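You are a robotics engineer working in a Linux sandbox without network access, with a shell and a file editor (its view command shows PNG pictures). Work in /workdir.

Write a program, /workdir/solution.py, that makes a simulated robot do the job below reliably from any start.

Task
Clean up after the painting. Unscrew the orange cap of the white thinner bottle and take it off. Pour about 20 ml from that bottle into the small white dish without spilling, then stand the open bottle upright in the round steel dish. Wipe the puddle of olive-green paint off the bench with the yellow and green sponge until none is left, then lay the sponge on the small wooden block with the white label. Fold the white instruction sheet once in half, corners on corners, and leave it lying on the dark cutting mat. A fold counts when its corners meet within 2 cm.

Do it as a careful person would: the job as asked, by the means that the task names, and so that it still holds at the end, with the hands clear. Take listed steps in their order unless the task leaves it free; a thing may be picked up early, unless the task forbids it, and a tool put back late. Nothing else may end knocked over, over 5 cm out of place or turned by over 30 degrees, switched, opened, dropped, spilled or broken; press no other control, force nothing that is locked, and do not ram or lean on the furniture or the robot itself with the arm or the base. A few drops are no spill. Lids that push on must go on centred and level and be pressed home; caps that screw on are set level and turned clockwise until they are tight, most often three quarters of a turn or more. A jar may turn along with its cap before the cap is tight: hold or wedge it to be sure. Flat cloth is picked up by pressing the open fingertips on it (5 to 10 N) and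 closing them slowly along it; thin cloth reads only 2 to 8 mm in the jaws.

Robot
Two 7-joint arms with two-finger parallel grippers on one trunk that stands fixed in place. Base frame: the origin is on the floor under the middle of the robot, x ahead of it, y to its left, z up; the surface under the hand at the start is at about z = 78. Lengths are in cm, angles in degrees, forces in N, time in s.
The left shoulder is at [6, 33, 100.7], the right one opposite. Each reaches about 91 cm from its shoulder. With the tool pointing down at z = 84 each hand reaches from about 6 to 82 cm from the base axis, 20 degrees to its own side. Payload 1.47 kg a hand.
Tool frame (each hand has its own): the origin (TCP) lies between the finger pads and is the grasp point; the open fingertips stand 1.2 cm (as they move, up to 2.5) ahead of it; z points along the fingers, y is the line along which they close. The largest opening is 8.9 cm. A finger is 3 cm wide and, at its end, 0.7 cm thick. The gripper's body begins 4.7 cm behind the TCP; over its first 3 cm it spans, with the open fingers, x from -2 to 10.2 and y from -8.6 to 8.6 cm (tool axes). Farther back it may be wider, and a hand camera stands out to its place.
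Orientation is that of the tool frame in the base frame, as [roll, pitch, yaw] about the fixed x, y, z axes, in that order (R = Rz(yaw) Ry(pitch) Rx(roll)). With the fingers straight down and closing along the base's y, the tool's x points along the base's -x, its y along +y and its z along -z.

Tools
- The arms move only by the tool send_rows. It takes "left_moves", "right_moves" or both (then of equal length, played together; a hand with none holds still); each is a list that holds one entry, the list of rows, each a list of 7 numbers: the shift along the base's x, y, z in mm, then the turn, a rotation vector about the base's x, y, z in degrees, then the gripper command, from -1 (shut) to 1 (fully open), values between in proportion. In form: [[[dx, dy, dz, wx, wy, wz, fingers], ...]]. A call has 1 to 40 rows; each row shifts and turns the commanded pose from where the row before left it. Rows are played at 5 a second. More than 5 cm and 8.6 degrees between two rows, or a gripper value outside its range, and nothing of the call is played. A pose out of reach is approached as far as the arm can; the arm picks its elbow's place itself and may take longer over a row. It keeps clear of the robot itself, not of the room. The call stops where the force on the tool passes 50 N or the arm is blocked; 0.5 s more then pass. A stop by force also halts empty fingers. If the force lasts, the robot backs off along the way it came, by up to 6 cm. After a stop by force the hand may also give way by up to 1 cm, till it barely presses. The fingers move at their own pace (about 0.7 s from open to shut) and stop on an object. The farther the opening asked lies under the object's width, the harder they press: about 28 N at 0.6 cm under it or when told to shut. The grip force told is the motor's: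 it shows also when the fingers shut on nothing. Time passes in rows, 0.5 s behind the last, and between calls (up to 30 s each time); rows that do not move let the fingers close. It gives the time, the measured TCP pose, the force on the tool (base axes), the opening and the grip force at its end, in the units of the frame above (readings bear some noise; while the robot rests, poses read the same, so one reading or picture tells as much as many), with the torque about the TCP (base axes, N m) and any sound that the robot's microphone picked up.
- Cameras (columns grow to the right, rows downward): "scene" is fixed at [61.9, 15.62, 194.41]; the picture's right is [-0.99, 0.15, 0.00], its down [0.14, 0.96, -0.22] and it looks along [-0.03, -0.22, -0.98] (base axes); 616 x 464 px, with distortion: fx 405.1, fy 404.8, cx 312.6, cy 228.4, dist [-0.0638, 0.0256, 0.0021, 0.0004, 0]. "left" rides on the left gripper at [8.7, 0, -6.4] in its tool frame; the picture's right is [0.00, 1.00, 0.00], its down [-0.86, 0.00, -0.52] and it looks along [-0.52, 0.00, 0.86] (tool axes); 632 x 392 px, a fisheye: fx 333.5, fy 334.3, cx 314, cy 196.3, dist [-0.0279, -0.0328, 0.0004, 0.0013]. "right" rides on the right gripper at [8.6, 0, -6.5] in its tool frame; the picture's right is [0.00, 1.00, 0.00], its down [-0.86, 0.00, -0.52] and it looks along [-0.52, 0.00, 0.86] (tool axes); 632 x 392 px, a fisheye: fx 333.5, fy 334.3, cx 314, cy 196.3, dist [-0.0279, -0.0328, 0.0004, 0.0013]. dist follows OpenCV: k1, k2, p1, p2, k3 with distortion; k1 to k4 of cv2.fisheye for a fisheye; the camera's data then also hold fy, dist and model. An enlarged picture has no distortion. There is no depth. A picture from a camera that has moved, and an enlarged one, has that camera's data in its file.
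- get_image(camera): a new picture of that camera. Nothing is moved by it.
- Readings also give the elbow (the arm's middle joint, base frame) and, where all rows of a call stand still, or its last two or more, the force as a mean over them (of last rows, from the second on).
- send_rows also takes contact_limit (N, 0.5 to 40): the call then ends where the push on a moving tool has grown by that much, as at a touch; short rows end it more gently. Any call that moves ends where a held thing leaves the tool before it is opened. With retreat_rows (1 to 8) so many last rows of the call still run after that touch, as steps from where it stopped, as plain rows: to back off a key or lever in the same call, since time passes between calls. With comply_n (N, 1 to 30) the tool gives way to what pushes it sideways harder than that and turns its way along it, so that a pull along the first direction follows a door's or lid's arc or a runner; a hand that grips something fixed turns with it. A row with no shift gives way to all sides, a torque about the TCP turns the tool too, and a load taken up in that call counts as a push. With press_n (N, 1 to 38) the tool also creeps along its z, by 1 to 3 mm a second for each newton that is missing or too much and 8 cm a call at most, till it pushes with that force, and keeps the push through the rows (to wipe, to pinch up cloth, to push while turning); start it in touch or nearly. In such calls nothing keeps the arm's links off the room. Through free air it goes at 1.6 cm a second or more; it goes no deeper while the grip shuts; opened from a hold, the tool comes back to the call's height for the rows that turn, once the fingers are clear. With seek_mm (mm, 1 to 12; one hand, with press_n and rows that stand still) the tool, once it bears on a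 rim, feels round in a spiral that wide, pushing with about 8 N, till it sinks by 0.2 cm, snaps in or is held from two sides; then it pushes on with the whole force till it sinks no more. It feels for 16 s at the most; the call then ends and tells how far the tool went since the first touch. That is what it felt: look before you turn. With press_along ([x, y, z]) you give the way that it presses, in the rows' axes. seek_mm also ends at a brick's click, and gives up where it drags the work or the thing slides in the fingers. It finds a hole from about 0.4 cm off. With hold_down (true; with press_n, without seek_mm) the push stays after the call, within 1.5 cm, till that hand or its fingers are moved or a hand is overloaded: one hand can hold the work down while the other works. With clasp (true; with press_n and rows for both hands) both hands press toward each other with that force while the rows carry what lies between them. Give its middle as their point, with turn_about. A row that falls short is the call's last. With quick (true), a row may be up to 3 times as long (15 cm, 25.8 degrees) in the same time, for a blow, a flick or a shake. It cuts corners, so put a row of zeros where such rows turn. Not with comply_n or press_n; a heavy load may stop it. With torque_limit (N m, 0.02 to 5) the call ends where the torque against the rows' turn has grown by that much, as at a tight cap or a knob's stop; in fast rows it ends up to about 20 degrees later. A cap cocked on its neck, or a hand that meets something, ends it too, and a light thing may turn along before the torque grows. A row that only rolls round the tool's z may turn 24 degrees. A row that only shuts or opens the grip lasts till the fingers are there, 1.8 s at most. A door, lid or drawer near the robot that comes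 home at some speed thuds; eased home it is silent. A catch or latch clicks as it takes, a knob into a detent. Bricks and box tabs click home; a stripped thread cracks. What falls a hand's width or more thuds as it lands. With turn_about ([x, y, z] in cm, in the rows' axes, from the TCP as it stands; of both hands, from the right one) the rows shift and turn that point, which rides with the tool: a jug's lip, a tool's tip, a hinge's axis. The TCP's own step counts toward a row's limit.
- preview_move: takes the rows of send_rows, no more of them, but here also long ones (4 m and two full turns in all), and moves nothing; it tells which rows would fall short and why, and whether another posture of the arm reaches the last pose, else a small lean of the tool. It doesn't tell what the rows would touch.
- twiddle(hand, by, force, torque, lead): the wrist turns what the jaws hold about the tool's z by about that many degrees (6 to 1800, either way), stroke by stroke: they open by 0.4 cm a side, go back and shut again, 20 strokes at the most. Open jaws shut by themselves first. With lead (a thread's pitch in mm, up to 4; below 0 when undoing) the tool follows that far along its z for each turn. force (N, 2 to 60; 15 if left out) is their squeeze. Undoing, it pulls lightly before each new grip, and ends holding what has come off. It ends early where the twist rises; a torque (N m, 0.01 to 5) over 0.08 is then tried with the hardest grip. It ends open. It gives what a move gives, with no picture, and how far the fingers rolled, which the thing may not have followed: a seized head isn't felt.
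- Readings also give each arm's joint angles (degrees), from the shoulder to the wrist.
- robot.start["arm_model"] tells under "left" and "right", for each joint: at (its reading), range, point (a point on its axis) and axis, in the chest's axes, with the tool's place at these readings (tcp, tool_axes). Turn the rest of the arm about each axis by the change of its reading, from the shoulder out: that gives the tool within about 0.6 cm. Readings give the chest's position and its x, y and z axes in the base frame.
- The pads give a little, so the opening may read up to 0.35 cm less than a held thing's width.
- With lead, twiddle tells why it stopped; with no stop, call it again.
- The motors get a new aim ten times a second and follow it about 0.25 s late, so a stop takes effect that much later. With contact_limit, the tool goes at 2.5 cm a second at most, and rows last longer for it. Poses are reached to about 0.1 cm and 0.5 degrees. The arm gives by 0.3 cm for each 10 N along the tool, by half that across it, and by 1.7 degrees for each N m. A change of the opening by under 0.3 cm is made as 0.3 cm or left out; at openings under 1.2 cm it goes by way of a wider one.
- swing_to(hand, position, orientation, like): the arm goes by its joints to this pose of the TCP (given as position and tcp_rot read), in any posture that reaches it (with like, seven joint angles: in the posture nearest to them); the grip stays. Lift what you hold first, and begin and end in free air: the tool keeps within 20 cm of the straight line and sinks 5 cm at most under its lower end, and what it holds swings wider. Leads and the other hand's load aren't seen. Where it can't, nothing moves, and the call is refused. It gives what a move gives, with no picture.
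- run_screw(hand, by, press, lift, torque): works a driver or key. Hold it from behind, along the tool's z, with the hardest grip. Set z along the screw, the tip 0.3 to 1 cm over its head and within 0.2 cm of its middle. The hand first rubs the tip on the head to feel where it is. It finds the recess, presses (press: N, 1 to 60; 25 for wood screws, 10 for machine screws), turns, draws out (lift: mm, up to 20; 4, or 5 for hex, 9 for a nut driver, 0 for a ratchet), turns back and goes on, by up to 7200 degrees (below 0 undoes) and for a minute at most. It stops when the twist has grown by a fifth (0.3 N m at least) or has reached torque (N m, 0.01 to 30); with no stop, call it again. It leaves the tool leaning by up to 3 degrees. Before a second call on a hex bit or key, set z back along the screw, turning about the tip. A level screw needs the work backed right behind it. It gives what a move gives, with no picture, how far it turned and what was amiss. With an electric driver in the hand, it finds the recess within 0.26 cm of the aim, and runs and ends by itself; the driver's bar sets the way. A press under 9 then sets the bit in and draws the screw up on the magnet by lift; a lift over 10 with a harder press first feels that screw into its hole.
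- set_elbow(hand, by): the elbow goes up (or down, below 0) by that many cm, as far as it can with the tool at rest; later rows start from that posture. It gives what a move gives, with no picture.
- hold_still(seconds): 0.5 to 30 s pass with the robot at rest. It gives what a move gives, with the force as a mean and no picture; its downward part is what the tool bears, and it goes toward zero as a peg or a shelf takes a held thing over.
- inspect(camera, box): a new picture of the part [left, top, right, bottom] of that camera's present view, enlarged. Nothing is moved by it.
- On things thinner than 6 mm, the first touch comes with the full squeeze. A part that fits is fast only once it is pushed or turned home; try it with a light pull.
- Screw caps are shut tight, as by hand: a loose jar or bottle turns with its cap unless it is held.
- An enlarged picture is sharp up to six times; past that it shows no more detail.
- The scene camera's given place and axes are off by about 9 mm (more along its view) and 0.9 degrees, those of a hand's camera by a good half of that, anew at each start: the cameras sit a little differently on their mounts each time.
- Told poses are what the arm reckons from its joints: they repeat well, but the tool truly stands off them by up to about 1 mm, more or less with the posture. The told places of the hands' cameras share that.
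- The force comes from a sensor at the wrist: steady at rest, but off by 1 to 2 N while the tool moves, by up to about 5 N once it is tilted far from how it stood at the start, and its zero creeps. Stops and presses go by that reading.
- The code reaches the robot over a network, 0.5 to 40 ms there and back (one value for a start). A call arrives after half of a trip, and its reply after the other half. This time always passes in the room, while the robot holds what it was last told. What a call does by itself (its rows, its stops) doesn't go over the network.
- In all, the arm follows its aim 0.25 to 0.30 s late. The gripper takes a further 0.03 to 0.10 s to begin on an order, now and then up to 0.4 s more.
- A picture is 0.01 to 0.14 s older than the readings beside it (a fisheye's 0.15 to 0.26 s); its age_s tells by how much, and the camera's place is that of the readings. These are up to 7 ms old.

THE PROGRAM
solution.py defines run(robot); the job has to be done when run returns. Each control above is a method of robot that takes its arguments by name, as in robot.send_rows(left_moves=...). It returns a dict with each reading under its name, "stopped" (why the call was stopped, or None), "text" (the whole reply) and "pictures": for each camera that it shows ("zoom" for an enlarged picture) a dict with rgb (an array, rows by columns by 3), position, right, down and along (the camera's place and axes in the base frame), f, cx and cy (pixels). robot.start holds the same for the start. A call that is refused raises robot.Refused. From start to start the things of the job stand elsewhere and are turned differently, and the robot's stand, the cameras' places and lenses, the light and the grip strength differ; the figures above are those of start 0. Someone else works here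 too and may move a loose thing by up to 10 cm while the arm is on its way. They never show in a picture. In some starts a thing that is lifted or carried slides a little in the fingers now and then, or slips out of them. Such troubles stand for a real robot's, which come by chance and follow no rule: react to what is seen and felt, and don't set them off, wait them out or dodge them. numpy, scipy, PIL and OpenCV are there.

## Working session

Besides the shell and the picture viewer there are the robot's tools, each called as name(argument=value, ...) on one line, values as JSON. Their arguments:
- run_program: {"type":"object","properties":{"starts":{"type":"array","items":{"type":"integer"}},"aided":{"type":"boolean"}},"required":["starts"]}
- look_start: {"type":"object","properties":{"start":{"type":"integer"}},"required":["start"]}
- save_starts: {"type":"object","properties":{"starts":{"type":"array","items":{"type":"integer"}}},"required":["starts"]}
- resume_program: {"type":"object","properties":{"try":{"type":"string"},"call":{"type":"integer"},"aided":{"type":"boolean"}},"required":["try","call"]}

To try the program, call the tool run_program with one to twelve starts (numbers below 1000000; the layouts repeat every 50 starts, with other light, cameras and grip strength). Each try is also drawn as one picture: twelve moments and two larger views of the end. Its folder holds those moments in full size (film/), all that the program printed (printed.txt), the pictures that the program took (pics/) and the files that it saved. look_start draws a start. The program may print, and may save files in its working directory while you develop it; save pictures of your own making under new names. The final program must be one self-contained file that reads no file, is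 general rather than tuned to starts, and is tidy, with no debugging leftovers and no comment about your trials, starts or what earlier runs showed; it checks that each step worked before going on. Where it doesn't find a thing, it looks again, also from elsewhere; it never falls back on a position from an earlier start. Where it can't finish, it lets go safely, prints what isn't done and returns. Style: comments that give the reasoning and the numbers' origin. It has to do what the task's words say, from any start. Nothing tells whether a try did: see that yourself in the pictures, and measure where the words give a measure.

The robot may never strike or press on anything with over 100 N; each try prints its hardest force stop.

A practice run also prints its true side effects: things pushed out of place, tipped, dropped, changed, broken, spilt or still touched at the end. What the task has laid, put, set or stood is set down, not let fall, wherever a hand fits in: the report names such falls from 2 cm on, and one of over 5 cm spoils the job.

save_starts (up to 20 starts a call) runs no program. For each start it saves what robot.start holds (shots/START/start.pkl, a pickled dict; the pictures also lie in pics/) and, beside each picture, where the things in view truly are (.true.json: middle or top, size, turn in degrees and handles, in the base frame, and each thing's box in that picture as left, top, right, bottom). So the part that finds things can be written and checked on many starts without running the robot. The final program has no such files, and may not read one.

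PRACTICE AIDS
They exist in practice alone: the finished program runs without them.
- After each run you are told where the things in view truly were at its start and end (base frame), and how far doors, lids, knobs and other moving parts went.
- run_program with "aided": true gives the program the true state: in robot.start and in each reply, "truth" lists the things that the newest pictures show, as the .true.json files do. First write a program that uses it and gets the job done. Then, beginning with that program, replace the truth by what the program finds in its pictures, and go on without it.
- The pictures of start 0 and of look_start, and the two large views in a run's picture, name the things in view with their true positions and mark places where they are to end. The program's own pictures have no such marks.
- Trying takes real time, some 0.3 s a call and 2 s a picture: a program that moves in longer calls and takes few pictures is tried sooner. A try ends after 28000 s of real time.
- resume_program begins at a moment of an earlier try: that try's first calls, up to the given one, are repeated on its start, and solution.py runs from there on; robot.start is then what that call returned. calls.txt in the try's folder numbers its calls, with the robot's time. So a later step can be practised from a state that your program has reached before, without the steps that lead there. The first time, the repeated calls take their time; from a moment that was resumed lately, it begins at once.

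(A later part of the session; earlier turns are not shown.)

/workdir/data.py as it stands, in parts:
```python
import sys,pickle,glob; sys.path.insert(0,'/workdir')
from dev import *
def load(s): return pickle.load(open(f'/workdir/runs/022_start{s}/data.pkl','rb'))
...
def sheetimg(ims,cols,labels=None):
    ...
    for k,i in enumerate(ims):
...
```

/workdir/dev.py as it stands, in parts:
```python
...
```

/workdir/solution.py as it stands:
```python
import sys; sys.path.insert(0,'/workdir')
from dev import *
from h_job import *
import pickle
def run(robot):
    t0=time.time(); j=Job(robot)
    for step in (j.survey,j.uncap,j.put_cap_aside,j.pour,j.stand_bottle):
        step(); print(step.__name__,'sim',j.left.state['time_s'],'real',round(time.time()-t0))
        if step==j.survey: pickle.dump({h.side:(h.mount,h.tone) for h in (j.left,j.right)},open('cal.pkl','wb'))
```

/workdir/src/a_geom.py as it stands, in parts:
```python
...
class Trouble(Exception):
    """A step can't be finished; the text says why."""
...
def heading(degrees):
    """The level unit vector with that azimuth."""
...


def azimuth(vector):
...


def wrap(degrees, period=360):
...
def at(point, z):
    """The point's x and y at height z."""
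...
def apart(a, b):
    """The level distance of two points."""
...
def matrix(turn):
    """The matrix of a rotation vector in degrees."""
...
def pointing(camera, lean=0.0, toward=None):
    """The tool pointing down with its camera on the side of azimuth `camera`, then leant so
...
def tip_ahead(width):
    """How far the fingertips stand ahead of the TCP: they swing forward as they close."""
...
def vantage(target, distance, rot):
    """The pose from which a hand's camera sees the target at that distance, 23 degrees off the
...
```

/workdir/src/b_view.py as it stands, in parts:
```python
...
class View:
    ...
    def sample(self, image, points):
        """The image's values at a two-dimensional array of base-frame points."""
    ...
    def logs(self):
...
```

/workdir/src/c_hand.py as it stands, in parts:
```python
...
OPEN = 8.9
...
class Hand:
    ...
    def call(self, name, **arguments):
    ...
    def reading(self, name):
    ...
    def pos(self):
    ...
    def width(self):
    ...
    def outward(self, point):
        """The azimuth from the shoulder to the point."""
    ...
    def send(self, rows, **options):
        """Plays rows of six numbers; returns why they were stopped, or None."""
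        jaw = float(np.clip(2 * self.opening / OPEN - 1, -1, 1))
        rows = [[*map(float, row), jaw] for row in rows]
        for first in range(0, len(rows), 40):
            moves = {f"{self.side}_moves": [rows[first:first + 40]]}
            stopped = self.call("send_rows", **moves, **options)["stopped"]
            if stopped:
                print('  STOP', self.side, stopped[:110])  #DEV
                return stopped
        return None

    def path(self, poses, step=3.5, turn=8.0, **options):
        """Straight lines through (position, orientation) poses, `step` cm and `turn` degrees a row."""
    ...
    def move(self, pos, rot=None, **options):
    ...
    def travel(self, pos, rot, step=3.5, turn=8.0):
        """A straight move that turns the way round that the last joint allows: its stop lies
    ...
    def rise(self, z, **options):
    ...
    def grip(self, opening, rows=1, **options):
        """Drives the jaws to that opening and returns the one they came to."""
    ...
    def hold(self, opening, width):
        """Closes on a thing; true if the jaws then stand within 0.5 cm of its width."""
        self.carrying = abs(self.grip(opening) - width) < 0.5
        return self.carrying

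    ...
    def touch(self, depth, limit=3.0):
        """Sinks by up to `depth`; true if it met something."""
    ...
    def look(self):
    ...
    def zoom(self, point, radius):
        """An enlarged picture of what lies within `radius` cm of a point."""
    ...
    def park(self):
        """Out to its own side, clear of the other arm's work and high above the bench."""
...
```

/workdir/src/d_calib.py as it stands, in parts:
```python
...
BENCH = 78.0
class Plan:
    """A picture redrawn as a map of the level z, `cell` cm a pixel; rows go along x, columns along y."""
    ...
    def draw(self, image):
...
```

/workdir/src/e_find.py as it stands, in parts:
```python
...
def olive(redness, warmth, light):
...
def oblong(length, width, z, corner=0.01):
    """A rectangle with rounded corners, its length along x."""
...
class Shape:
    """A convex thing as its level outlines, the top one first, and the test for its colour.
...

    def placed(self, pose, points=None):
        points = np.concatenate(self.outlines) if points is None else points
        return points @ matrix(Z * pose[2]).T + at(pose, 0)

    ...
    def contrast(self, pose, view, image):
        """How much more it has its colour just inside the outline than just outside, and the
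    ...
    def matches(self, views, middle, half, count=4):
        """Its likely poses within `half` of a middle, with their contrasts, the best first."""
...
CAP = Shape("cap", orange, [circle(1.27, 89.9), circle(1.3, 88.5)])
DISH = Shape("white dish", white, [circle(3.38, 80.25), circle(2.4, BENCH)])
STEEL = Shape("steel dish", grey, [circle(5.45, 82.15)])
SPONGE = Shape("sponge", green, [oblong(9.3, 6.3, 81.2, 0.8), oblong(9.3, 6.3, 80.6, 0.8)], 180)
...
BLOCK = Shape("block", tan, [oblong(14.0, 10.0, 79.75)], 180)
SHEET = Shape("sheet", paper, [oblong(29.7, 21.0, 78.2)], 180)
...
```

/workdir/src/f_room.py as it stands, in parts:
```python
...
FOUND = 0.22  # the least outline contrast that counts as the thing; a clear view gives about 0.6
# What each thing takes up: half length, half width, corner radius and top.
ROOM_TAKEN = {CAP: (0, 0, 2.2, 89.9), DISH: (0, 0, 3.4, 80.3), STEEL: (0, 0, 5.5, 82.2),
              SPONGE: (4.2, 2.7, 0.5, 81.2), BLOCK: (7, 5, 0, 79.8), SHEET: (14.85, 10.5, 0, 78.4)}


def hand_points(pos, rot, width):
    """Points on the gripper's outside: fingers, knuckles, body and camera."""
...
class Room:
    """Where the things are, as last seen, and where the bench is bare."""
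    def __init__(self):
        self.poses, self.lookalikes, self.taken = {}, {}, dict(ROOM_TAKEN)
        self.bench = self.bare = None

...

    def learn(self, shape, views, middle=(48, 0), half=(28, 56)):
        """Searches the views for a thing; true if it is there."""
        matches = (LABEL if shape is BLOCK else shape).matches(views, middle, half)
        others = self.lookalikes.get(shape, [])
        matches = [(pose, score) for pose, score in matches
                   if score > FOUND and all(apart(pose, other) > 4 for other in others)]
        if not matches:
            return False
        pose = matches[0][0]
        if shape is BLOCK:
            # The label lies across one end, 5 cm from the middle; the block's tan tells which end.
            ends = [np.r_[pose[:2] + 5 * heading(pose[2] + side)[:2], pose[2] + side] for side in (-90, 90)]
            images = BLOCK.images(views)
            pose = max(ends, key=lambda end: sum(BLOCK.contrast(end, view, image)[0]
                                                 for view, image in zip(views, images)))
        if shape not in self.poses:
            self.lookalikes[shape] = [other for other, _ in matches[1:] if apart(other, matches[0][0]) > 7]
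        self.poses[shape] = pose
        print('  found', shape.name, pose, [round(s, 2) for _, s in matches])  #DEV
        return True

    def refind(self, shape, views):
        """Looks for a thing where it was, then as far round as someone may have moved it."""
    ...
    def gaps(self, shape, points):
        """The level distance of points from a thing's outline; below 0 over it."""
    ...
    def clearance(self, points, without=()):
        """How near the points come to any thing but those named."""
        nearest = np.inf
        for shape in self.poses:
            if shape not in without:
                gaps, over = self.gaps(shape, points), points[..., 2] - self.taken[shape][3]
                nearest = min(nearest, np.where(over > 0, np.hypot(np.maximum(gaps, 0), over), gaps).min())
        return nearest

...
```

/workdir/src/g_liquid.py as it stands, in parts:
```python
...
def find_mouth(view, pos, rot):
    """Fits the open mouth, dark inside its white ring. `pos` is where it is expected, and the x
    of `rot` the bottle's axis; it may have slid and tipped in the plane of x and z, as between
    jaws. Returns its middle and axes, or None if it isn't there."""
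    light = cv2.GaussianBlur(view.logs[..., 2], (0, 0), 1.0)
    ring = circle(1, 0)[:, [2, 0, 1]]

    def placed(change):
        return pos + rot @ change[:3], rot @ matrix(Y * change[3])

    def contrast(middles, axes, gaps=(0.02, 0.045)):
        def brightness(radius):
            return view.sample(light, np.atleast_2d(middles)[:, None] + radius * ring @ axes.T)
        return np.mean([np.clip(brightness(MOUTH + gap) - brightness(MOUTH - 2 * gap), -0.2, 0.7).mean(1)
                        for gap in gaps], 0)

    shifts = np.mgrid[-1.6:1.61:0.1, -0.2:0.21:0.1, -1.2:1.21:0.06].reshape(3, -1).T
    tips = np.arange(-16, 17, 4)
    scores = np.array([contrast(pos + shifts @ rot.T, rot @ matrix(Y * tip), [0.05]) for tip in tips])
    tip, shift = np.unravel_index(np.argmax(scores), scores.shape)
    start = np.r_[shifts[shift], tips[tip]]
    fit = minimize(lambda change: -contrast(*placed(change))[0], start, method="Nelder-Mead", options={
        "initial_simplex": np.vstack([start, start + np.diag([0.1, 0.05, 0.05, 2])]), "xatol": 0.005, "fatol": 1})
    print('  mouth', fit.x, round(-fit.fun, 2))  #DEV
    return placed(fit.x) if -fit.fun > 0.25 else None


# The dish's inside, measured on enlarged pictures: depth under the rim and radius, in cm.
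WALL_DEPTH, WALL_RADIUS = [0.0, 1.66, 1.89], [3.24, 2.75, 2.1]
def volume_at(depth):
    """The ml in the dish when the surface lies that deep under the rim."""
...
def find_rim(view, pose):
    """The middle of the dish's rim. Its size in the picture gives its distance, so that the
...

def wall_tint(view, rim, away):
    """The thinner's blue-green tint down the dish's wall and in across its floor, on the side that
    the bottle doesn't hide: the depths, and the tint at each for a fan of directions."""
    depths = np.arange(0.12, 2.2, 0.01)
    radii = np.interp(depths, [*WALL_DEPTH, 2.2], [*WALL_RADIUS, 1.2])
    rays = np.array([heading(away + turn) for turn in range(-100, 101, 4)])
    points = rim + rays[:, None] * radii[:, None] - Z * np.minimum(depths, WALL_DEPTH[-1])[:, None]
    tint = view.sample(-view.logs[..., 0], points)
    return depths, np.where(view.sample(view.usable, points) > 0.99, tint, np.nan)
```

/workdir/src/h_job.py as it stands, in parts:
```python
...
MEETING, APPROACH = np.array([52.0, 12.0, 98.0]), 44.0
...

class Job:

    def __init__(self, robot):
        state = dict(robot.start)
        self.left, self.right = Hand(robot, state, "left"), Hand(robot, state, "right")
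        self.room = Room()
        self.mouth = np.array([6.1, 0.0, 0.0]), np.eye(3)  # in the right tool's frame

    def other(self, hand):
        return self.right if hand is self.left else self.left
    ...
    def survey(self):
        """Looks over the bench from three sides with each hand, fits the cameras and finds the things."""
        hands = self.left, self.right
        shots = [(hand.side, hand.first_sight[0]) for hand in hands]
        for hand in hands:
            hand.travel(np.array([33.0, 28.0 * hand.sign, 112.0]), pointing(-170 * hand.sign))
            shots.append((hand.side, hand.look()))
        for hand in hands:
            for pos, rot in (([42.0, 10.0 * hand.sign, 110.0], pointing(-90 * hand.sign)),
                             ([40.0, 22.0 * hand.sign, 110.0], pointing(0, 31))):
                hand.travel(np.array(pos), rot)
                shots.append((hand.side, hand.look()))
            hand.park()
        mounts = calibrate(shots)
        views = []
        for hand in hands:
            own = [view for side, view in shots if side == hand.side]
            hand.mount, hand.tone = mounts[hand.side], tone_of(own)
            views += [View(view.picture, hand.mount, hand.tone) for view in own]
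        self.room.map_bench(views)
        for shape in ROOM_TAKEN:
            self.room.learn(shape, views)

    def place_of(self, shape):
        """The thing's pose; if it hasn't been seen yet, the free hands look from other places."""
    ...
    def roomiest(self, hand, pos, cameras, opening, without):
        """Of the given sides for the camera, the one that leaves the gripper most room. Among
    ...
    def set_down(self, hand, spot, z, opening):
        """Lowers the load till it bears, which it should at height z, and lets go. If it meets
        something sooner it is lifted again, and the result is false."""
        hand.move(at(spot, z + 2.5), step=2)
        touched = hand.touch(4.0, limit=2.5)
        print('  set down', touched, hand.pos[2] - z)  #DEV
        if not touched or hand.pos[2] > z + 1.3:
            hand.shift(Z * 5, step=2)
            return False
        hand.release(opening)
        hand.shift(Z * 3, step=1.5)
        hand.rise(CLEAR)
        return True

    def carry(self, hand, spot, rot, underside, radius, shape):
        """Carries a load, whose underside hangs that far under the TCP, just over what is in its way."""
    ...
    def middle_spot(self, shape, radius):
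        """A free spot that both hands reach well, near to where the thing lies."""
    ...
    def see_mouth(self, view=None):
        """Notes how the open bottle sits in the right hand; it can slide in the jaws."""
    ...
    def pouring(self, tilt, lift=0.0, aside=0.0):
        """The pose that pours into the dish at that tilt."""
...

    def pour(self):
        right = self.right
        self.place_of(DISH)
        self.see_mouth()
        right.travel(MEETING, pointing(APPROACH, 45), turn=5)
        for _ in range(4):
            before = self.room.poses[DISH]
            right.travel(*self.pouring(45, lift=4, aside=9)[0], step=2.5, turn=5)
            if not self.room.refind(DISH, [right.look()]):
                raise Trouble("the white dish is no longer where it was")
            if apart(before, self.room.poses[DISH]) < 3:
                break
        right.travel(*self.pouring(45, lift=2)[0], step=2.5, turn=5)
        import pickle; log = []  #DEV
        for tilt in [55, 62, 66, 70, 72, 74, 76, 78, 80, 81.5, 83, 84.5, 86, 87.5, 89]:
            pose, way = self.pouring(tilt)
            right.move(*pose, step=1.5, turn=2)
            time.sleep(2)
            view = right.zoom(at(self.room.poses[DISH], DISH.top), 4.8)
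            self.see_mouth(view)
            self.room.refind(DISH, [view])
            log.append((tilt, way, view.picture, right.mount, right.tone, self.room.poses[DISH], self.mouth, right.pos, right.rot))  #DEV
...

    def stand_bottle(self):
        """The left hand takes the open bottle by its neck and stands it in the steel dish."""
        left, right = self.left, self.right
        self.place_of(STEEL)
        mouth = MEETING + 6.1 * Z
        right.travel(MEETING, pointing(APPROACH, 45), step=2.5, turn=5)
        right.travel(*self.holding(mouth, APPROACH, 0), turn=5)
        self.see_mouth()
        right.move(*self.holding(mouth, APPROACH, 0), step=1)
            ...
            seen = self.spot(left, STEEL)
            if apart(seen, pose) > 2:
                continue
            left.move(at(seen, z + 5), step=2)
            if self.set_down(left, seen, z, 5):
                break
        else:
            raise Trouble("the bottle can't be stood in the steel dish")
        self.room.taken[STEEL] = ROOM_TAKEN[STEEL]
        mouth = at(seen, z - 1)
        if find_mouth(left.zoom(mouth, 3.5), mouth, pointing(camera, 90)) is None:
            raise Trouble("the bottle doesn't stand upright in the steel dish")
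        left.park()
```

View /workdir/tmp/m.png

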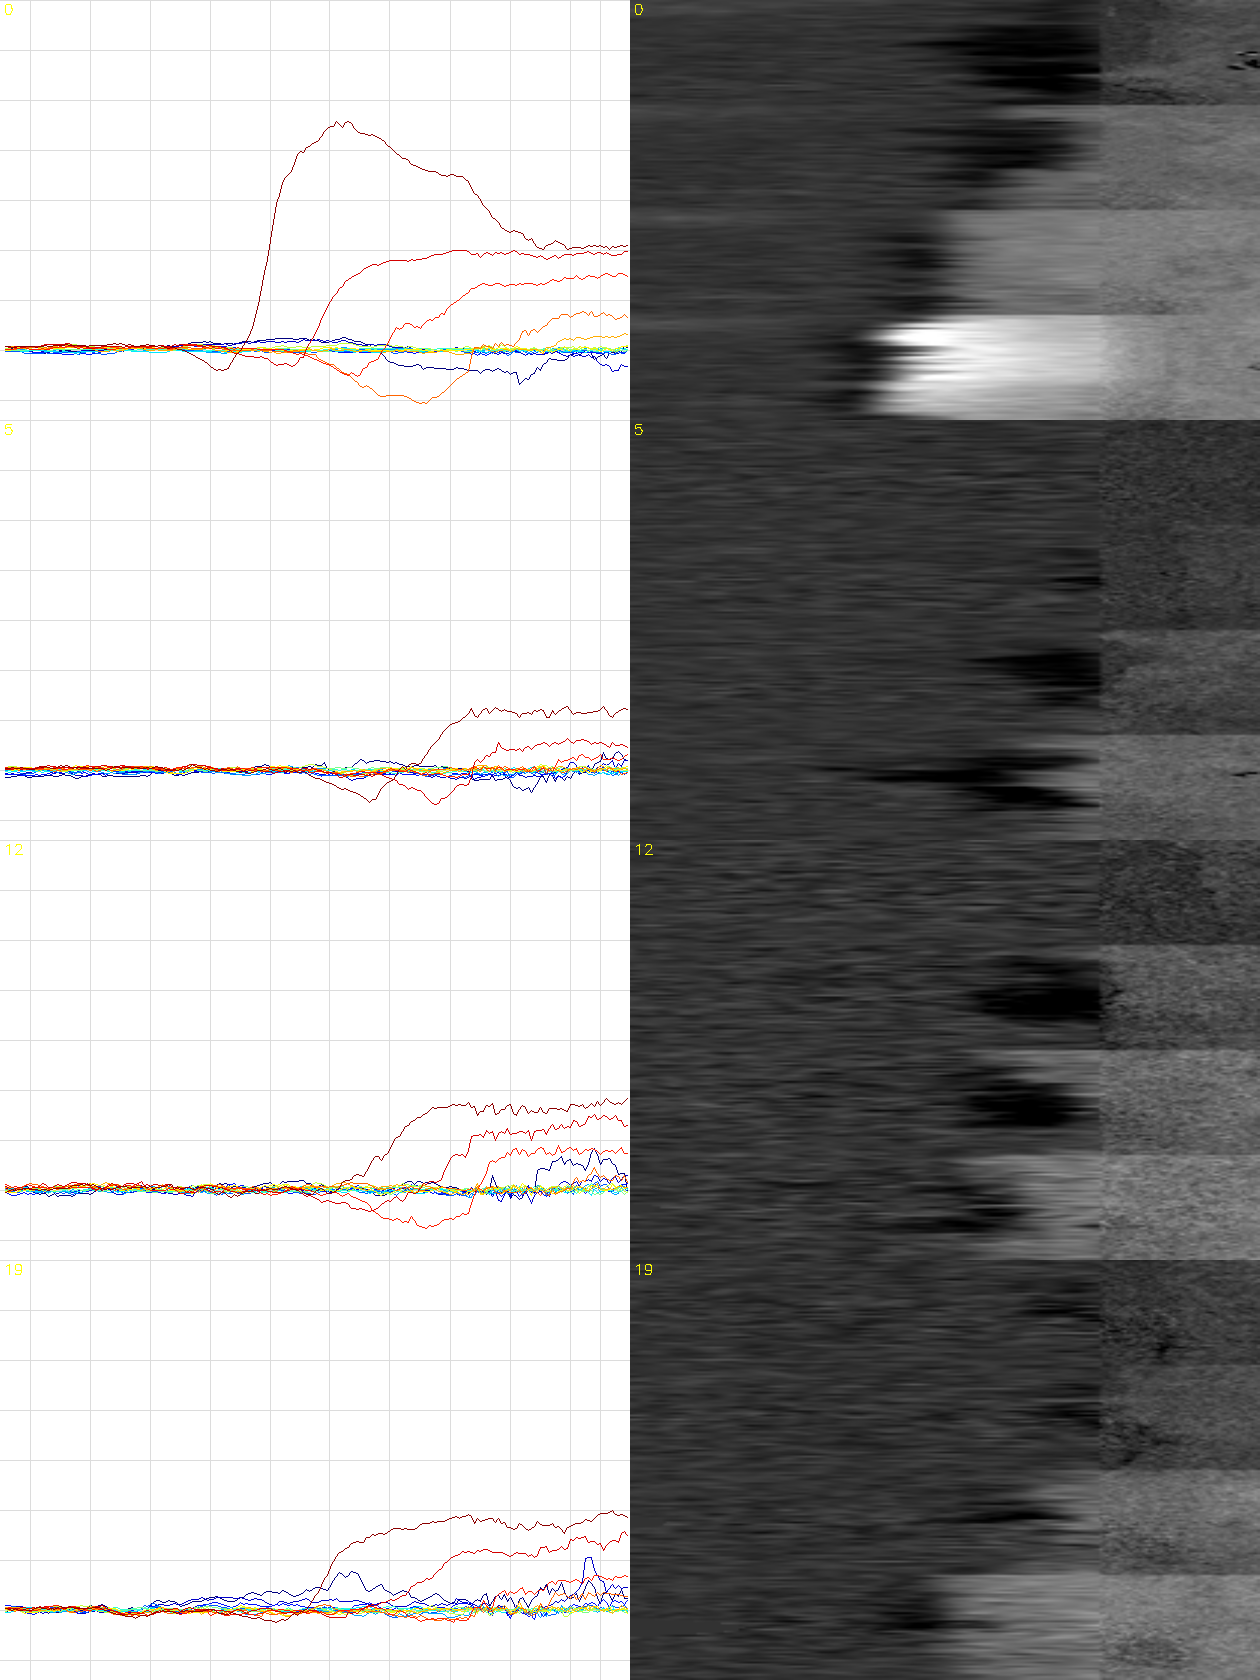

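```bash
cd /workdir && cat runs/021_start3/solution.py; cat runs/021_start3/printed.txt | cut -c1-160 | tail -30; python - <<'EOF'
from data import *
ims=[cv2.imread(f'runs/021_start3/o{k}.png')[:,:,::-1] for k in range(4)]
ims=[cv2.resize(i,(470,470)) for i in ims]
sheetimg(ims,4)
EOF
```

```text
import sys; sys.path.insert(0,'/workdir')
from dev import *
def run(robot):
    t0=time.time()
    st,L,R=hands(robot)
    s=tr(st,'sponge'); C=np.array(s['corners']); e=max([C[1]-C[0],C[2]-C[1]],key=np.linalg.norm); a=wrap(azimuth(e)-40,180)+40; c=np.array(s['centre'])
    sh=np.array(tr(st,'instruction sheet')['centre']); P=at(sh+[-27,4,0],78); n=[0]
    L.travel(*vantage(P,52,pointing(90,-25))); show(L); v=L.look()
    def check():
        R.rise(85); R.travel(at(P+[0,-16,0],92),pointing(0)); z=L.zoom(v,P,15); save(f'o{n[0]}.png',ortho(z,P,12)); n[0]+=1; print('real',time.time()-t0)
    R.opening=OPEN; R.travel(at(c,92),pointing(a)); R.move(at(c,81.3),step=2); print(R.grip(4.4)); R.shift(Z*4,step=1.5)
    check()
    R.move(at(P+[0,0,0],83)); R.touch(3,2); R.shift(-Z*0.4); R.call('hold_still',seconds=2); show(R); check()
    Q=R.rot
    R.move(at(P+[0,0,0],83)); R.touch(3,2); z=R.pos[2]
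    R.path([(at(P+heading(a)*a/720*4,z),Q) for a in range(45,900,45)],step=0.6,press_n=4); show(R); check()
    for y in (-5,0,5):
        R.move(at(P+[0,y,0],83)); R.move(at(P+[0,y,0],81.5),step=0.5); z=R.pos[2]
        R.path([(at(P+[x,y,0],z),Q) for x in (3,-3,0)],step=0.6); show(R); R.rise(83)
    check()
 left t 7.6 p [ 38.78  34.58 110.61] F [ 0.2 -0.2  0.5] w 8.88 q [-13. -25.  -5. 120.  22.  93.  72.]
4.6
real 28.334357976913452
  STOP right stopped in row 5 (right hand): the force on the tool changed by as much as was asked; the commanded pose now l
 right t 25.2 p [38.74  6.48 81.7 ] F [-0.2 -0.2  3.3] w 4.56 q [113.  50. -73. 114.  55.  62.  14.]
real 56.71552324295044
  STOP right stopped in row 5 (right hand): the force on the tool changed by as much as was asked; the commanded pose now l
 right t 45.8 p [35.38  9.86 81.6 ] F [2.2 1.3 3.7] w 4.56 q [114.  44. -67. 113.  50.  57.  23.]
real 122.16409540176392
 right t 56.4 p [38.52  1.44 81.68] F [-1.6  0.   3.1] w 4.56 q [112.  36. -69. 124.  45.  52.  15.]
 right t 64.6 p [38.55  6.49 81.62] F [-1.9  0.2  3.2] w 4.56 q [108.  40. -64. 115.  45.  55.  20.]
 right t 72.7 p [38.48 11.55 81.64] F [-2.2  0.   2.9] w 4.56 q [105.  45. -61. 105.  47.  59.  24.]
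real 198.96591806411743
```

View /workdir/tmp/m.png

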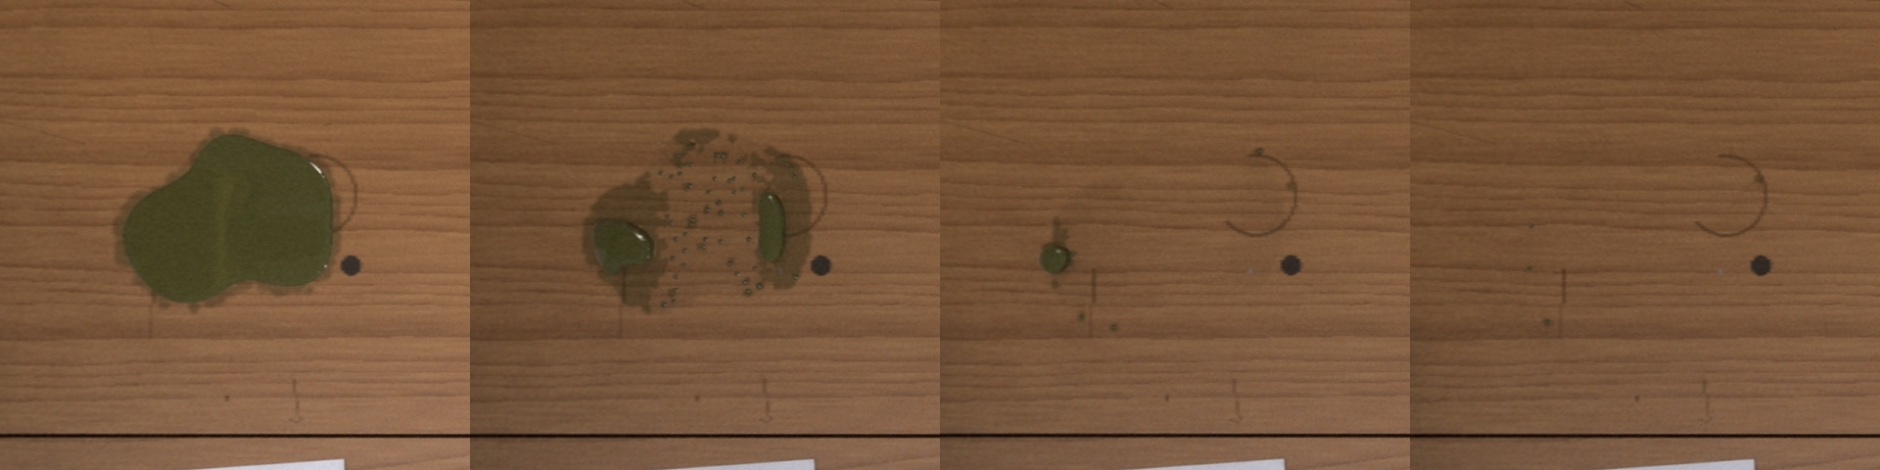

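```bash
cd /workdir && python - <<'EOF'
s=open('src/g_liquid.py').read()
i=s.index("    shifts = np.mgrid"); j=s.index("# The dish's inside")
s=s[:i]+'''    def refine(start):
        fit = minimize(lambda change: -contrast(*placed(change))[0], start, method="Nelder-Mead", options={
            "initial_simplex": np.vstack([start, start + np.diag([0.1, 0.05, 0.05, 2])]), "xatol": 0.01, "fatol": 1})
        print('  mouth', fit.x, round(-fit.fun, 2))  #DEV
        return placed(fit.x) if -fit.fun > 0.2 else None

    shifts = np.mgrid[-1.6:1.61:0.16, -0.2:0.21:0.1, -1.2:1.21:0.06].reshape(3, -1).T
    tips = np.arange(-15, 16, 5)
    scores = np.array([contrast(pos + shifts @ rot.T, rot @ matrix(Y * tip), [0.05]) for tip in tips])
    tip, shift = np.unravel_index(np.argmax(scores), scores.shape)
    return refine(np.r_[shifts[shift], tips[tip]])


'''+s[j:]
i=s.index("def wall_tint")
s=s[:i]+'''DEPTHS = np.arange(0.12, 2.2, 0.01)  # past the floor's depth they run in across the floor


def wall_tint(view, rim, away):
    """Green over red down the dish's wall, for a fan of directions that the bottle doesn't hide."""
    radii = np.interp(DEPTHS, [*WALL_DEPTH, 2.2], [*WALL_RADIUS, 1.2])
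    rays = np.array([heading(away + turn) for turn in range(-110, 111, 4)])
    points = rim + rays[:, None] * radii[:, None] - Z * np.minimum(DEPTHS, WALL_DEPTH[-1])[:, None]
    return np.ma.array(view.sample(-view.logs[..., 0], points), mask=view.sample(view.usable, points) < 0.99)


def poured(tint, empty):
    """The ml in the dish. The thinner is nearly clear, but tints what lies under it by 0.02 to
    0.05 against the empty dish; its edge is where half of that sets in."""
    change = np.ma.median(tint - empty, axis=0).filled(0)
    change = ndimage.median_filter(change - np.median(change[DEPTHS < 0.35]), 7)
    floor = np.median(change[DEPTHS > WALL_DEPTH[-1]])
    if floor < 0.008:
        return 0.0
    dry = np.flatnonzero((change < floor / 2) & (DEPTHS < WALL_DEPTH[-1]))
    return volume_at(DEPTHS[dry[-1]])
'''
open('src/g_liquid.py','w').write(s)

s=open('src/c_hand.py').read()
s=s.replace('''        """Closes on a thing; true if the jaws then stand within 0.5 cm of its width."""
        self.carrying = abs(self.grip(opening) - width) < 0.5
''','''        """Closes on a thing; true if the jaws then press, and stand within 0.5 cm of its width."""
        self.carrying = abs(self.grip(opening) - width) < 0.5 and self.reading("gripper_force") > 2.5
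        print('  hold', self.side, self.width, self.reading("gripper_force"))  #DEV
''')
s=s.replace("stopped[:110]","stopped[15:110]")
open('src/c_hand.py','w').write(s)

s=open('src/e_find.py').read()
s=s.replace('''    def placed(self''','''    def raised(self, by):
        return Shape(self.name, self.colour, [outline + by * Z for outline in self.outlines], self.period)

    def placed(self''')
open('src/e_find.py','w').write(s)

s=open('src/f_room.py').read()
s=s.replace('''ROOM_TAKEN = {CAP''','''BOTTLE = "the open bottle"
ROOM_TAKEN = {BOTTLE: (0, 0, 2.2, 91.0), CAP''').replace(''' STEEL: (0, 0, 5.5, 82.2),
              SPONGE''','''
              STEEL: (0, 0, 5.5, 82.2), SPONGE''').replace(''' SHEET: (14.85''','''
              SHEET: (14.85''')
s=s.replace('''        """How near the points come to any thing but those named."""
        nearest = np.inf
''','''        """How near a set of points, or each of an array of sets, comes to any thing but those named."""
        nearest = np.inf
''').replace("nearest = min(nearest, np.where(over > 0, np.hypot(np.maximum(gaps, 0), over), gaps).min())","nearest = np.minimum(nearest, np.where(over > 0, np.hypot(np.maximum(gaps, 0), over), gaps).min(-1))")
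s=s.replace('''        self.bench = self.bare = None''','''        self.bench = self.bare = self.puddle = None''')
s=s.replace('''
    def learn(''','''        paint = sum(plan.seen * plan.draw(olive(*view.tints)) for plan, view in zip(plans, views))
        paint = ndimage.binary_opening(paint > 0.5 * sum(plan.seen for plan in plans) + 0.01, np.ones((3, 3)))
        labels, count = ndimage.label(paint)
        self.puddle = self.bench[labels == 1 + np.argmax(np.bincount(labels[paint] - 1))] if count else None

    def learn(''')
open('src/f_room.py','w').write(s)

s=open('src/h_job.py').read()
s=s.replace("for shape in ROOM_TAKEN:\n","for shape in CAP, DISH, STEEL, SPONGE, BLOCK, SHEET:\n")
s=s.replace("if not touched or hand.pos[2] > z + 1.3:","if not touched or not -1.0 < hand.pos[2] - z < 1.3:").replace("If it meets\n        something sooner it is lifted again","If it bears\n        at another height it is lifted again")
i=s.index("        import pickle; log = []"); j=s.index("    def stand_bottle")
s=s[:i]+'''        tilt, empty, ml = 66.0, None, 0.0
        try:
            while ml < 19.0:
                if tilt > 110:
                    raise Trouble(f"the bottle gave only {ml:.0f} ml")
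                tint = self.tilt_to(tilt)
                empty = tint if empty is None else empty
                ml = poured(tint, empty)
                print('  tilt', tilt, round(ml, 1), right.state['time_s'])  #DEV
                # Once it runs, a degree gives up to 4.5 ml, and takes some seconds over it.
                tilt += 5 if tilt < 75 else 2 if ml < 3 else np.clip((20 - ml) / 7, 0.4, 1.6)
            print('  settled', poured(self.tilt_to(tilt - 9, 4), empty), poured(self.tilt_to(tilt - 9, 4), empty))  #DEV
        finally:
            if right.carrying:
                right.path([self.pouring(t)[0] for t in (tilt - 10, 60, 45)] + [self.pouring(45, lift=6)[0]],
                           step=2, turn=4)

    def tilt_to(self, tilt, wait=2.0):
        """Tilts the bottle over the dish, lets it run, and gives the tint of the dish's wall."""
        right = self.right
        for _ in range(3):
            pose, way = self.pouring(tilt)
            right.move(*pose, step=1.5, turn=2)
            time.sleep(wait)
            view = right.zoom(at(self.room.poses[DISH], DISH.top), 4.8)
            self.see_mouth(view)
            rim = find_rim(view, self.room.poses[DISH])
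            self.log.append((tilt, way, view.picture, right.mount, right.tone, self.room.poses[DISH], self.mouth, right.pos, right.rot, right.state['time_s']))  #DEV
            if rim is not None and apart(rim, self.room.poses[DISH]) < 0.5:
                self.room.poses[DISH] = at(rim, 0)
                return wall_tint(view, rim, way)
            right.path([self.pouring(60)[0], self.pouring(45, lift=2)[0]], step=2, turn=6)
            self.go_to_dish()
        raise Trouble("the white dish isn't seen under the bottle")

'''+s[j:]
i=s.index("    def pour(self):"); j=s.index("        tilt, empty, ml = 66.0")
s=s[:i]+'''    def go_to_dish(self):
        """Brings the bottle, still too upright to run, over the dish as it stands now."""
        right = self.right
        for _ in range(4):
            before = self.room.poses[DISH]
            for aside, lift in (9, 4), (-9, 4), (12, 14), (-12, 14):  # beside it, or the bottle would hide it
                right.travel(*self.pouring(45, lift, aside)[0], step=2.5, turn=5)
                if self.room.refind(DISH, [right.look()]):
                    break
            else:
                raise Trouble("the white dish is no longer where it was")
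            if apart(before, self.room.poses[DISH]) < 3:
                break
        right.travel(*self.pouring(45, lift=2)[0], step=2.5, turn=5)

    def pour(self):
        """Tilts the bottle step by step, and reads the level in the dish after each."""
        right = self.right
        self.place_of(DISH)
        self.see_mouth()
        right.travel(MEETING, pointing(APPROACH, 45), turn=5)
        self.go_to_dish()
'''+s[j:]
s=s.replace("        self.room = Room()\n","        self.room = Room()\n        self.log = []  #DEV\n")
s=s.replace("        self.room.taken[STEEL] = ROOM_TAKEN[STEEL]\n","        self.room.poses[BOTTLE] = at(seen, 0)\n")
s+='''
    # ---- the paint

    def take_sponge(self):
        """Ends with the sponge in the right hand; the left one fetches it if need be."""
        def take(hand):
            # Across its narrow side, squeezed by a quarter: a harder grip pops it out.
            return self.take(hand, SPONGE, 81.3, OPEN, 4.4, 4.6, lambda pose: [pose[2], pose[2] + 180])

        left, right = self.left, self.right
        for _ in range(3):
            if take(right):
                del self.room.poses[SPONGE]
                right.shift(Z * 5.5, step=1.5)
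                return
            right.park()
            if not take(left):
                break
            spot = self.middle_spot(SPONGE, 6.5)
            cameras = [camera for camera in range(0, 360, 15) if abs(wrap(camera - right.outward(spot), 180)) < 91]
            rot = self.roomiest(left, at(spot, 81.3), cameras, OPEN, [SPONGE])
            self.carry(left, spot, rot, 4.0, 5.5, SPONGE)
            if not self.set_down(left, spot, 81.8, OPEN):
                raise Trouble("the sponge can't be set down")
            self.room.poses[SPONGE] = np.r_[spot[:2], azimuth(rot[:, 0])]
            left.park()
        raise Trouble("the sponge is out of reach")

    def paint_left(self, middle):
        """The places where the left camera sees paint, on a grid round the puddle's middle."""
        view = self.left.zoom(middle, 15)
        plan = Plan(view, middle, 13, BENCH, 0.0625)
        redness, warmth, _ = (plan.draw(tint) for tint in view.tints)
        bench = plan.seen.copy()
        sight = plan.points - view.position
        for shape in self.room.poses:  # a thing hides the bench behind it as well
            for z in np.linspace(BENCH, self.room.taken[shape][3], 4):
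                bench &= self.room.gaps(shape, view.position + sight * ((z - view.position[2]) / sight[..., 2:])) > 0.6
        bench &= self.room.in_reach_of_puddle(plan.points)
        self.log.append(('paint', plan.rgb, redness, warmth, bench))  #DEV
        paint = bench & (redness < np.median(redness[bench]) - 0.075) & (warmth > 0.3)
        paint = ndimage.binary_opening(paint, np.ones((2, 2)))
        return plan.points[::4, ::4], paint.reshape(len(paint) // 4, 4, -1, 4).mean((1, 3))

    def wiping_room(self, grid, camera):
        """Where the sponge's middle may go, with the hand turned that way."""
        points = grid[::2, ::2, None]
        outline = oblong(9.4, 6.6, 0, 0.5)[::3] @ matrix(Z * camera).T
        outline = np.vstack([outline, (outline + np.roll(outline, 1, 0)) / 2])
        hand = hand_points(Z * 3.5, pointing(camera), 4.6)
        room = np.minimum(self.room.clearance(points + outline) - 0.5, self.room.clearance(points + hand) - 1.2)
        room = np.minimum(room, self.room.gaps(SHEET, points + outline).min(-1) - 1.0)
        return cv2.resize(room, grid.shape[1::-1]) > 0

    def wipe(self):
        left, right, room = self.left, self.right, self.room
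        if room.puddle is None:
            raise Trouble("no puddle was found")
        middle = room.puddle.mean(0)
        self.take_sponge()
        aside = at(middle - 17 * Y, 87.5)
        right.rise(87.5)
        right.travel(aside, right.rot, step=2.5)
        left.travel(*vantage(middle, 52, pointing(90, -25)))
        for round_ in range(9):
            grid, paint = self.paint_left(middle)
            print('  paint', round_, round(paint.sum() / 16, 3), right.state['time_s'])  #DEV
            if paint.sum() == 0:
                return
            camera, allowed, stops = plan_wipe(paint, {camera: self.wiping_room(grid, camera) for camera in range(-90, 181, 30)})
            print('  plan', camera, [grid[stop][:2] for stop in stops])  #DEV
            if not stops:
                break
            rot = pointing(camera)
            right.travel(aside, rot)
            for stop in stops:
                self.rub(grid[stop], grid[allowed], rot, 2.5 if round_ == 0 else 1.5)
            right.travel(aside, rot, step=2.5)
        raise Trouble(f"about {paint.sum() / 16:.1f} square cm of paint are left")

    def rub(self, spot, allowed, rot, radius):
        """Lands the sponge on the paint, which soaks up the bulk, and then wipes in slow rounds:
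        a straight or fast stroke would only push beads of paint ahead of it."""
        right = self.right
        right.path([(at(spot, 87.0), rot), (at(spot, 82.6), rot)], step=2.5)
        if not right.touch(2.5, limit=2):
            raise Trouble("the sponge doesn't meet the bench")
        wanted = [spot + heading(angle) * radius * min(angle / 270, 1, (720 - angle) / 90) for angle in range(45, 721, 45)]
        way = [allowed[np.argmin(np.linalg.norm(allowed - point, axis=1))] for point in wanted]
        right.path([(at(point, right.pos[2]), rot) for point in way], step=0.7, press_n=4)
        right.move(at(right.pos, 87.0), step=1.5)

    def lay_sponge(self):
        right = self.right
        self.left.park()
        z = 81.8 + BLOCK.top - BENCH
        for _ in range(4):
            pose = self.place_of(BLOCK)
            label = at(pose, 0) - 5 * heading(pose[2])
            rot = self.roomiest(right, at(pose, z), [pose[2], pose[2] + 180], OPEN, [BLOCK])
            # The sponge hides what is under it, so the label is first brought under the camera.
            right.rise(88)
            right.travel(at(label - 4 * rot[:, 0], 96), rot, step=2.5, turn=6)
            seen = self.spot(right, BLOCK)
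            if apart(seen, pose) > 2 or abs(wrap(seen[2] - pose[2])) > 15:
                continue
            right.move(at(seen, z + 5), step=2)
            if self.set_down(right, seen, z, OPEN):
                break
        else:
            raise Trouble("the sponge can't be laid on the block")
        view = right.look()
        lying = SPONGE.raised(BLOCK.top - BENCH).matches([view], seen, 4)
        print('  lying', lying[:1], seen)  #DEV
        if not lying or lying[0][1] < FOUND or apart(lying[0][0], seen) > 2.5:
            raise Trouble("the sponge doesn't lie on the block")
        self.room.taken[BLOCK] = (*ROOM_TAKEN[BLOCK][:3], 83.0)
        right.park()
'''
s=s.replace("        bench &= self.room.in_reach_of_puddle(plan.points)\n","        bench &= (plan.points - at(self.room.poses[SHEET], 0)) @ heading(wrap(self.room.poses[SHEET][2], 180)) < -14  # short of the mat\n")
s=s.replace('''class Job:
''','''def plan_wipe(paint, rooms):
    """Picks a turn of the hand and landing places, as cells of 0.25 cm, that bring the paint under
    the sponge. `rooms` tells for each turn where the sponge may go."""
    plans = []
    for camera, allowed in rooms.items():
        along, across = np.moveaxis(np.abs(np.mgrid[-22:23, -22:23].T @ matrix(-Z * camera)[:2, :2].T / 4), -1, 0)
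        inset = np.minimum(4.5 - along, 3.0 - across).T
        rest, stops = paint.copy(), []
        while len(stops) < 4:
            # Paint well inside the sponge's outline is taken up best.
            gain = cv2.filter2D(rest, -1, np.sqrt(np.clip(inset, 0, 3)), borderType=cv2.BORDER_CONSTANT) * allowed
            stop = np.unravel_index(np.argmax(gain), gain.shape)
            if gain[stop] < 0.01:
                break
            stops.append(stop)
            landing = np.zeros_like(rest)
            landing[stop] = 1
            rest = rest * (cv2.filter2D(landing, -1, 1.0 * (inset > 0), borderType=cv2.BORDER_CONSTANT) < 0.5)
        plans.append((rest.sum() / paint.sum() * 20 + len(stops) + abs(camera - 45) / 300, camera, allowed, stops))
    return min(plans, key=lambda plan: plan[0])[1:]


class Job:
''')
open('src/h_job.py','w').write(s)
EOF
cat > src/i_fold.py <<'EOF'
from h_job import *


class Fold:
    """Folds the near half of the sheet over onto the far half. Places on the sheet are given
    as: along it from the near edge, to the left of its middle line, and up from the bench."""

    def __init__(self, job):
        self.job, self.left, self.right, self.room = job, job.left, job.right, job.room

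    @property
    def turn(self):
        return wrap(self.room.poses[SHEET][2], 180)

    def place(self, along, left, up=0.0):
        return at(self.room.poses[SHEET], BENCH + up) + matrix(Z * self.turn) @ [along - 14.85, left, 0]

    def tips(self, place, rot, width=0.0):
        """The pose that has the fingertips at that place."""
        return self.place(*place) - rot[:, 2] * tip_ahead(width), rot

    def leaning(self, toward, lean, camera):
        return pointing(self.turn + toward + camera, lean, self.turn + toward)

    def note(self, tag, *hands):  #DEV
        views = {hand.side: hand.look() for hand in hands}  #DEV
        truth = [t for t in self.left.state.get('truth', []) if t['name'] == 'instruction sheet']  #DEV
        corners = np.array(truth[0]['own_corners']) if truth else None  #DEV
        self.job.log.append((tag, {side: (v.picture, getattr(self, side).mount, v.tone) for side, v in views.items()}, corners,  #DEV
                             self.room.poses[SHEET].copy(), {h.side: (h.pos, h.rot, h.width) for h in (self.left, self.right)}))  #DEV
        if truth:  #DEV
            local = (corners - self.place(0, 0)) @ matrix(Z * self.turn)  #DEV
            print(' ', tag, local.round(1).tolist(), self.left.reading('force'), self.right.reading('force'))  #DEV
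        return corners  #DEV

    def level(self, free_moment):
        """Rolls the left hand till both fingertips bear alike, which the wrist's torque tells."""
        left = self.left
        for _ in range(6):
            left.grip(OPEN, rows=3, press_n=8)
            axis = left.rot[:, 0]
            off = -100 * (left.reading("moment") - free_moment) @ axis / max(left.reading("force")[2], 1)
            if abs(off) < 1.5:
                return
            left.send([np.r_[0, 0, 0, axis * -0.8 * np.clip(off / 4.8, -1, 1)]], press_n=8)

    def run(self):
        left, right = self.left, self.right
        left.opening, right.opening = OPEN, 0
        rot = pointing(self.turn)
        left.travel(self.place(5, 0, 20), rot)
        left.move(self.place(5, 0, 2.5))
        free_moment = left.reading("moment")
        left.touch(3)
        drag = self.place(-2, -1.5) - self.place(0, 0)
        left.shift(drag, step=0.5, press_n=3)
        self.room.poses[SHEET] = self.room.poses[SHEET] + drag
        self.level(free_moment)
        left.grip(7.1, rows=6, press_n=8)
        blade = self.leaning(0, 42, 90)
        right.travel(*self.tips((-10, -3, 16), blade))
        right.travel(*self.tips((-4, 0, 6), blade))
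        self.note('arch0', right)
        right.move(*self.tips((-2.5, 0, 0.75), blade), step=2)
        self.note('arch1', right)
        right.move(*self.tips((1.4, 0, 0.75), blade), step=1)
        self.note('in', right)
        left.shift(2 * Z, step=1)
        left.opening = 0
        left.shift(self.place(2, 2, 6) - self.place(0, 0))
        hold = self.leaning(-65, 40, 90)
        left.travel(*self.tips((19, 7.5, 16), pointing(self.turn, 25)))
        self.note('far', left, right)
        left.travel(*self.tips((20, 7.5, 6), hold))
        left.move(*self.tips((20, 7.5, 1.5), hold))
        left.touch(2, limit=4)
        left.shift(-0.4 * Z)
        right.move(*self.tips((3, 0, 2.5), blade), step=1)
        fork = self.leaning(0, 40, 0)
        right.move(*self.tips((3.5, 0, 3.5), fork), step=1)
        self.note('rolled', right)
        right.opening = OPEN
        right.move(*self.tips((3.5, 0, 3.5), fork, OPEN))
        right.grip(OPEN)
        self.note('fork', right)
        right.path([self.tips(place, fork, OPEN) for place in ((7, 0, 5), (10, 0, 7.5))], step=1)
        left.shift(2 * Z, step=1)
        left.shift(self.place(0, 10, 6) - self.place(0, 0))
        left.travel(*vantage(self.place(27, 3), 32, self.leaning(-65, 40, 0)))
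        self.note('up', left, right)
        right.path([self.tips(place, fork, OPEN) for place in ((15, 0, 8.5), (19, 0, 7.5), (22.5, 0, 4.5))], step=1)
        self.note('over', left, right)
        right.move(*self.tips((23.5, 0, 1.5), fork, OPEN), step=1)
        corners = self.note('down', left, right)
        error = at((corners[2] + corners[3] - corners[0] - corners[1]) / 2, 0)
        right.shift(error, step=0.5)
        self.note('aligned', left, right)
        right.touch(1.8)
        self.note('pressed', left, right)
        pin = self.leaning(-70, 40, 90)
        left.travel(*self.tips((25, 16, 8), pin))
        left.move(*self.tips((25.5, 8.6, 2), pin), step=1, contact_limit=3)
        left.touch(2.2, limit=4)
        left.shift(-0.5 * Z)
        right.shift(self.place(-2, -2, 5) - self.place(0, 0), step=1)
        self.note('pinned', right)
        thumb = self.leaning(0, 25, 90)
        right.opening = 0
        right.move(*self.tips((17, -2, 8), thumb))
        for along, side in (17.2, 0), (17.2, -6), (17.2, 6), (15.8, 6), (15.8, 3), (15.8, 0), (15.8, -3), (15.8, -6), (15.8, -9):
            right.path([self.tips((along + 0.7, side, 5 if along > 17 else 3), thumb), self.tips((along, side, 0.9), thumb)], step=1.5)
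            right.move(*self.tips((along, side, -0.1), thumb), step=0.5)
            print('  dab', along, side, right.reading('force'))  #DEV
            right.shift(3 * Z)
        left.shift(2 * Z, step=1)
        left.shift(self.place(0, 8, 8) - self.place(0, 0))
        right.shift(self.place(0, -12, 8) - self.place(0, 0))
        right.park()
        left.travel(*vantage(self.place(22, 0), 34, pointing(self.turn - 10, 31)))
        self.note('end', left)
        left.park()
EOF
cat > devmain.py <<'EOF'
import sys,os,re,pickle,traceback,contextlib
sys.path.insert(0,'/workdir')
from dev import *
from i_fold import *
def weigh(j):
    R=j.right; j.place_of(DISH); j.see_mouth(); R.travel(MEETING,pointing(APPROACH,45),turn=5); j.go_to_dish()
    empty=j.tilt_to(66); j.tilt_to(78,0.2)
    for tilt in (89,93):
        pose,way=j.pouring(tilt); R.move(*pose,turn=4)
        for k in range(9):
            R.call('hold_still',seconds=0.5 if k<4 else 2); f=R.reading('mean force'); t=R.state['time_s']
            v=R.zoom(at(j.room.poses[DISH],DISH.top),4.8); rim=find_rim(v,j.room.poses[DISH])
            j.log.append((tilt,way,v.picture,R.mount,R.tone,j.room.poses[DISH],j.mouth,R.pos,R.rot,t))
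            print('W',tilt,t,f,R.reading('moment')*100,round(poured(wall_tint(v,rim,way),empty),1))
    print(poured(j.tilt_to(80,4),empty))
def run(robot,plan):
    start=int(re.search(r'start(\d+)',os.getcwd()).group(1)); t0=time.time(); j=Job(robot); last=''
    with open('log.txt','w',buffering=1) as f, contextlib.redirect_stdout(f):
        try:
            for name in ['survey']+plan.get(start,plan.get(None)).split():
                if name=='fold': Fold(j).run()
                elif name=='weigh': weigh(j)
                else: getattr(j,name)()
                last=f"{name} sim {j.left.state['time_s']} real {round(time.time()-t0)}"; print(last)
        except Exception as e:
            traceback.print_exc(file=f); last+=' FAILED '+repr(e)
    pickle.dump(j.log,open('log.pkl','wb')); print(last)
EOF
cat > solution.py <<'EOF'
import sys; sys.path.insert(0,'/workdir')
import devmain
def run(robot): devmain.run(robot,{2:'uncap put_cap_aside weigh',9:'wipe lay_sponge',0:'fold',5:'fold'})
EOF
python -c "import solution"
```

```text
(no output)
```

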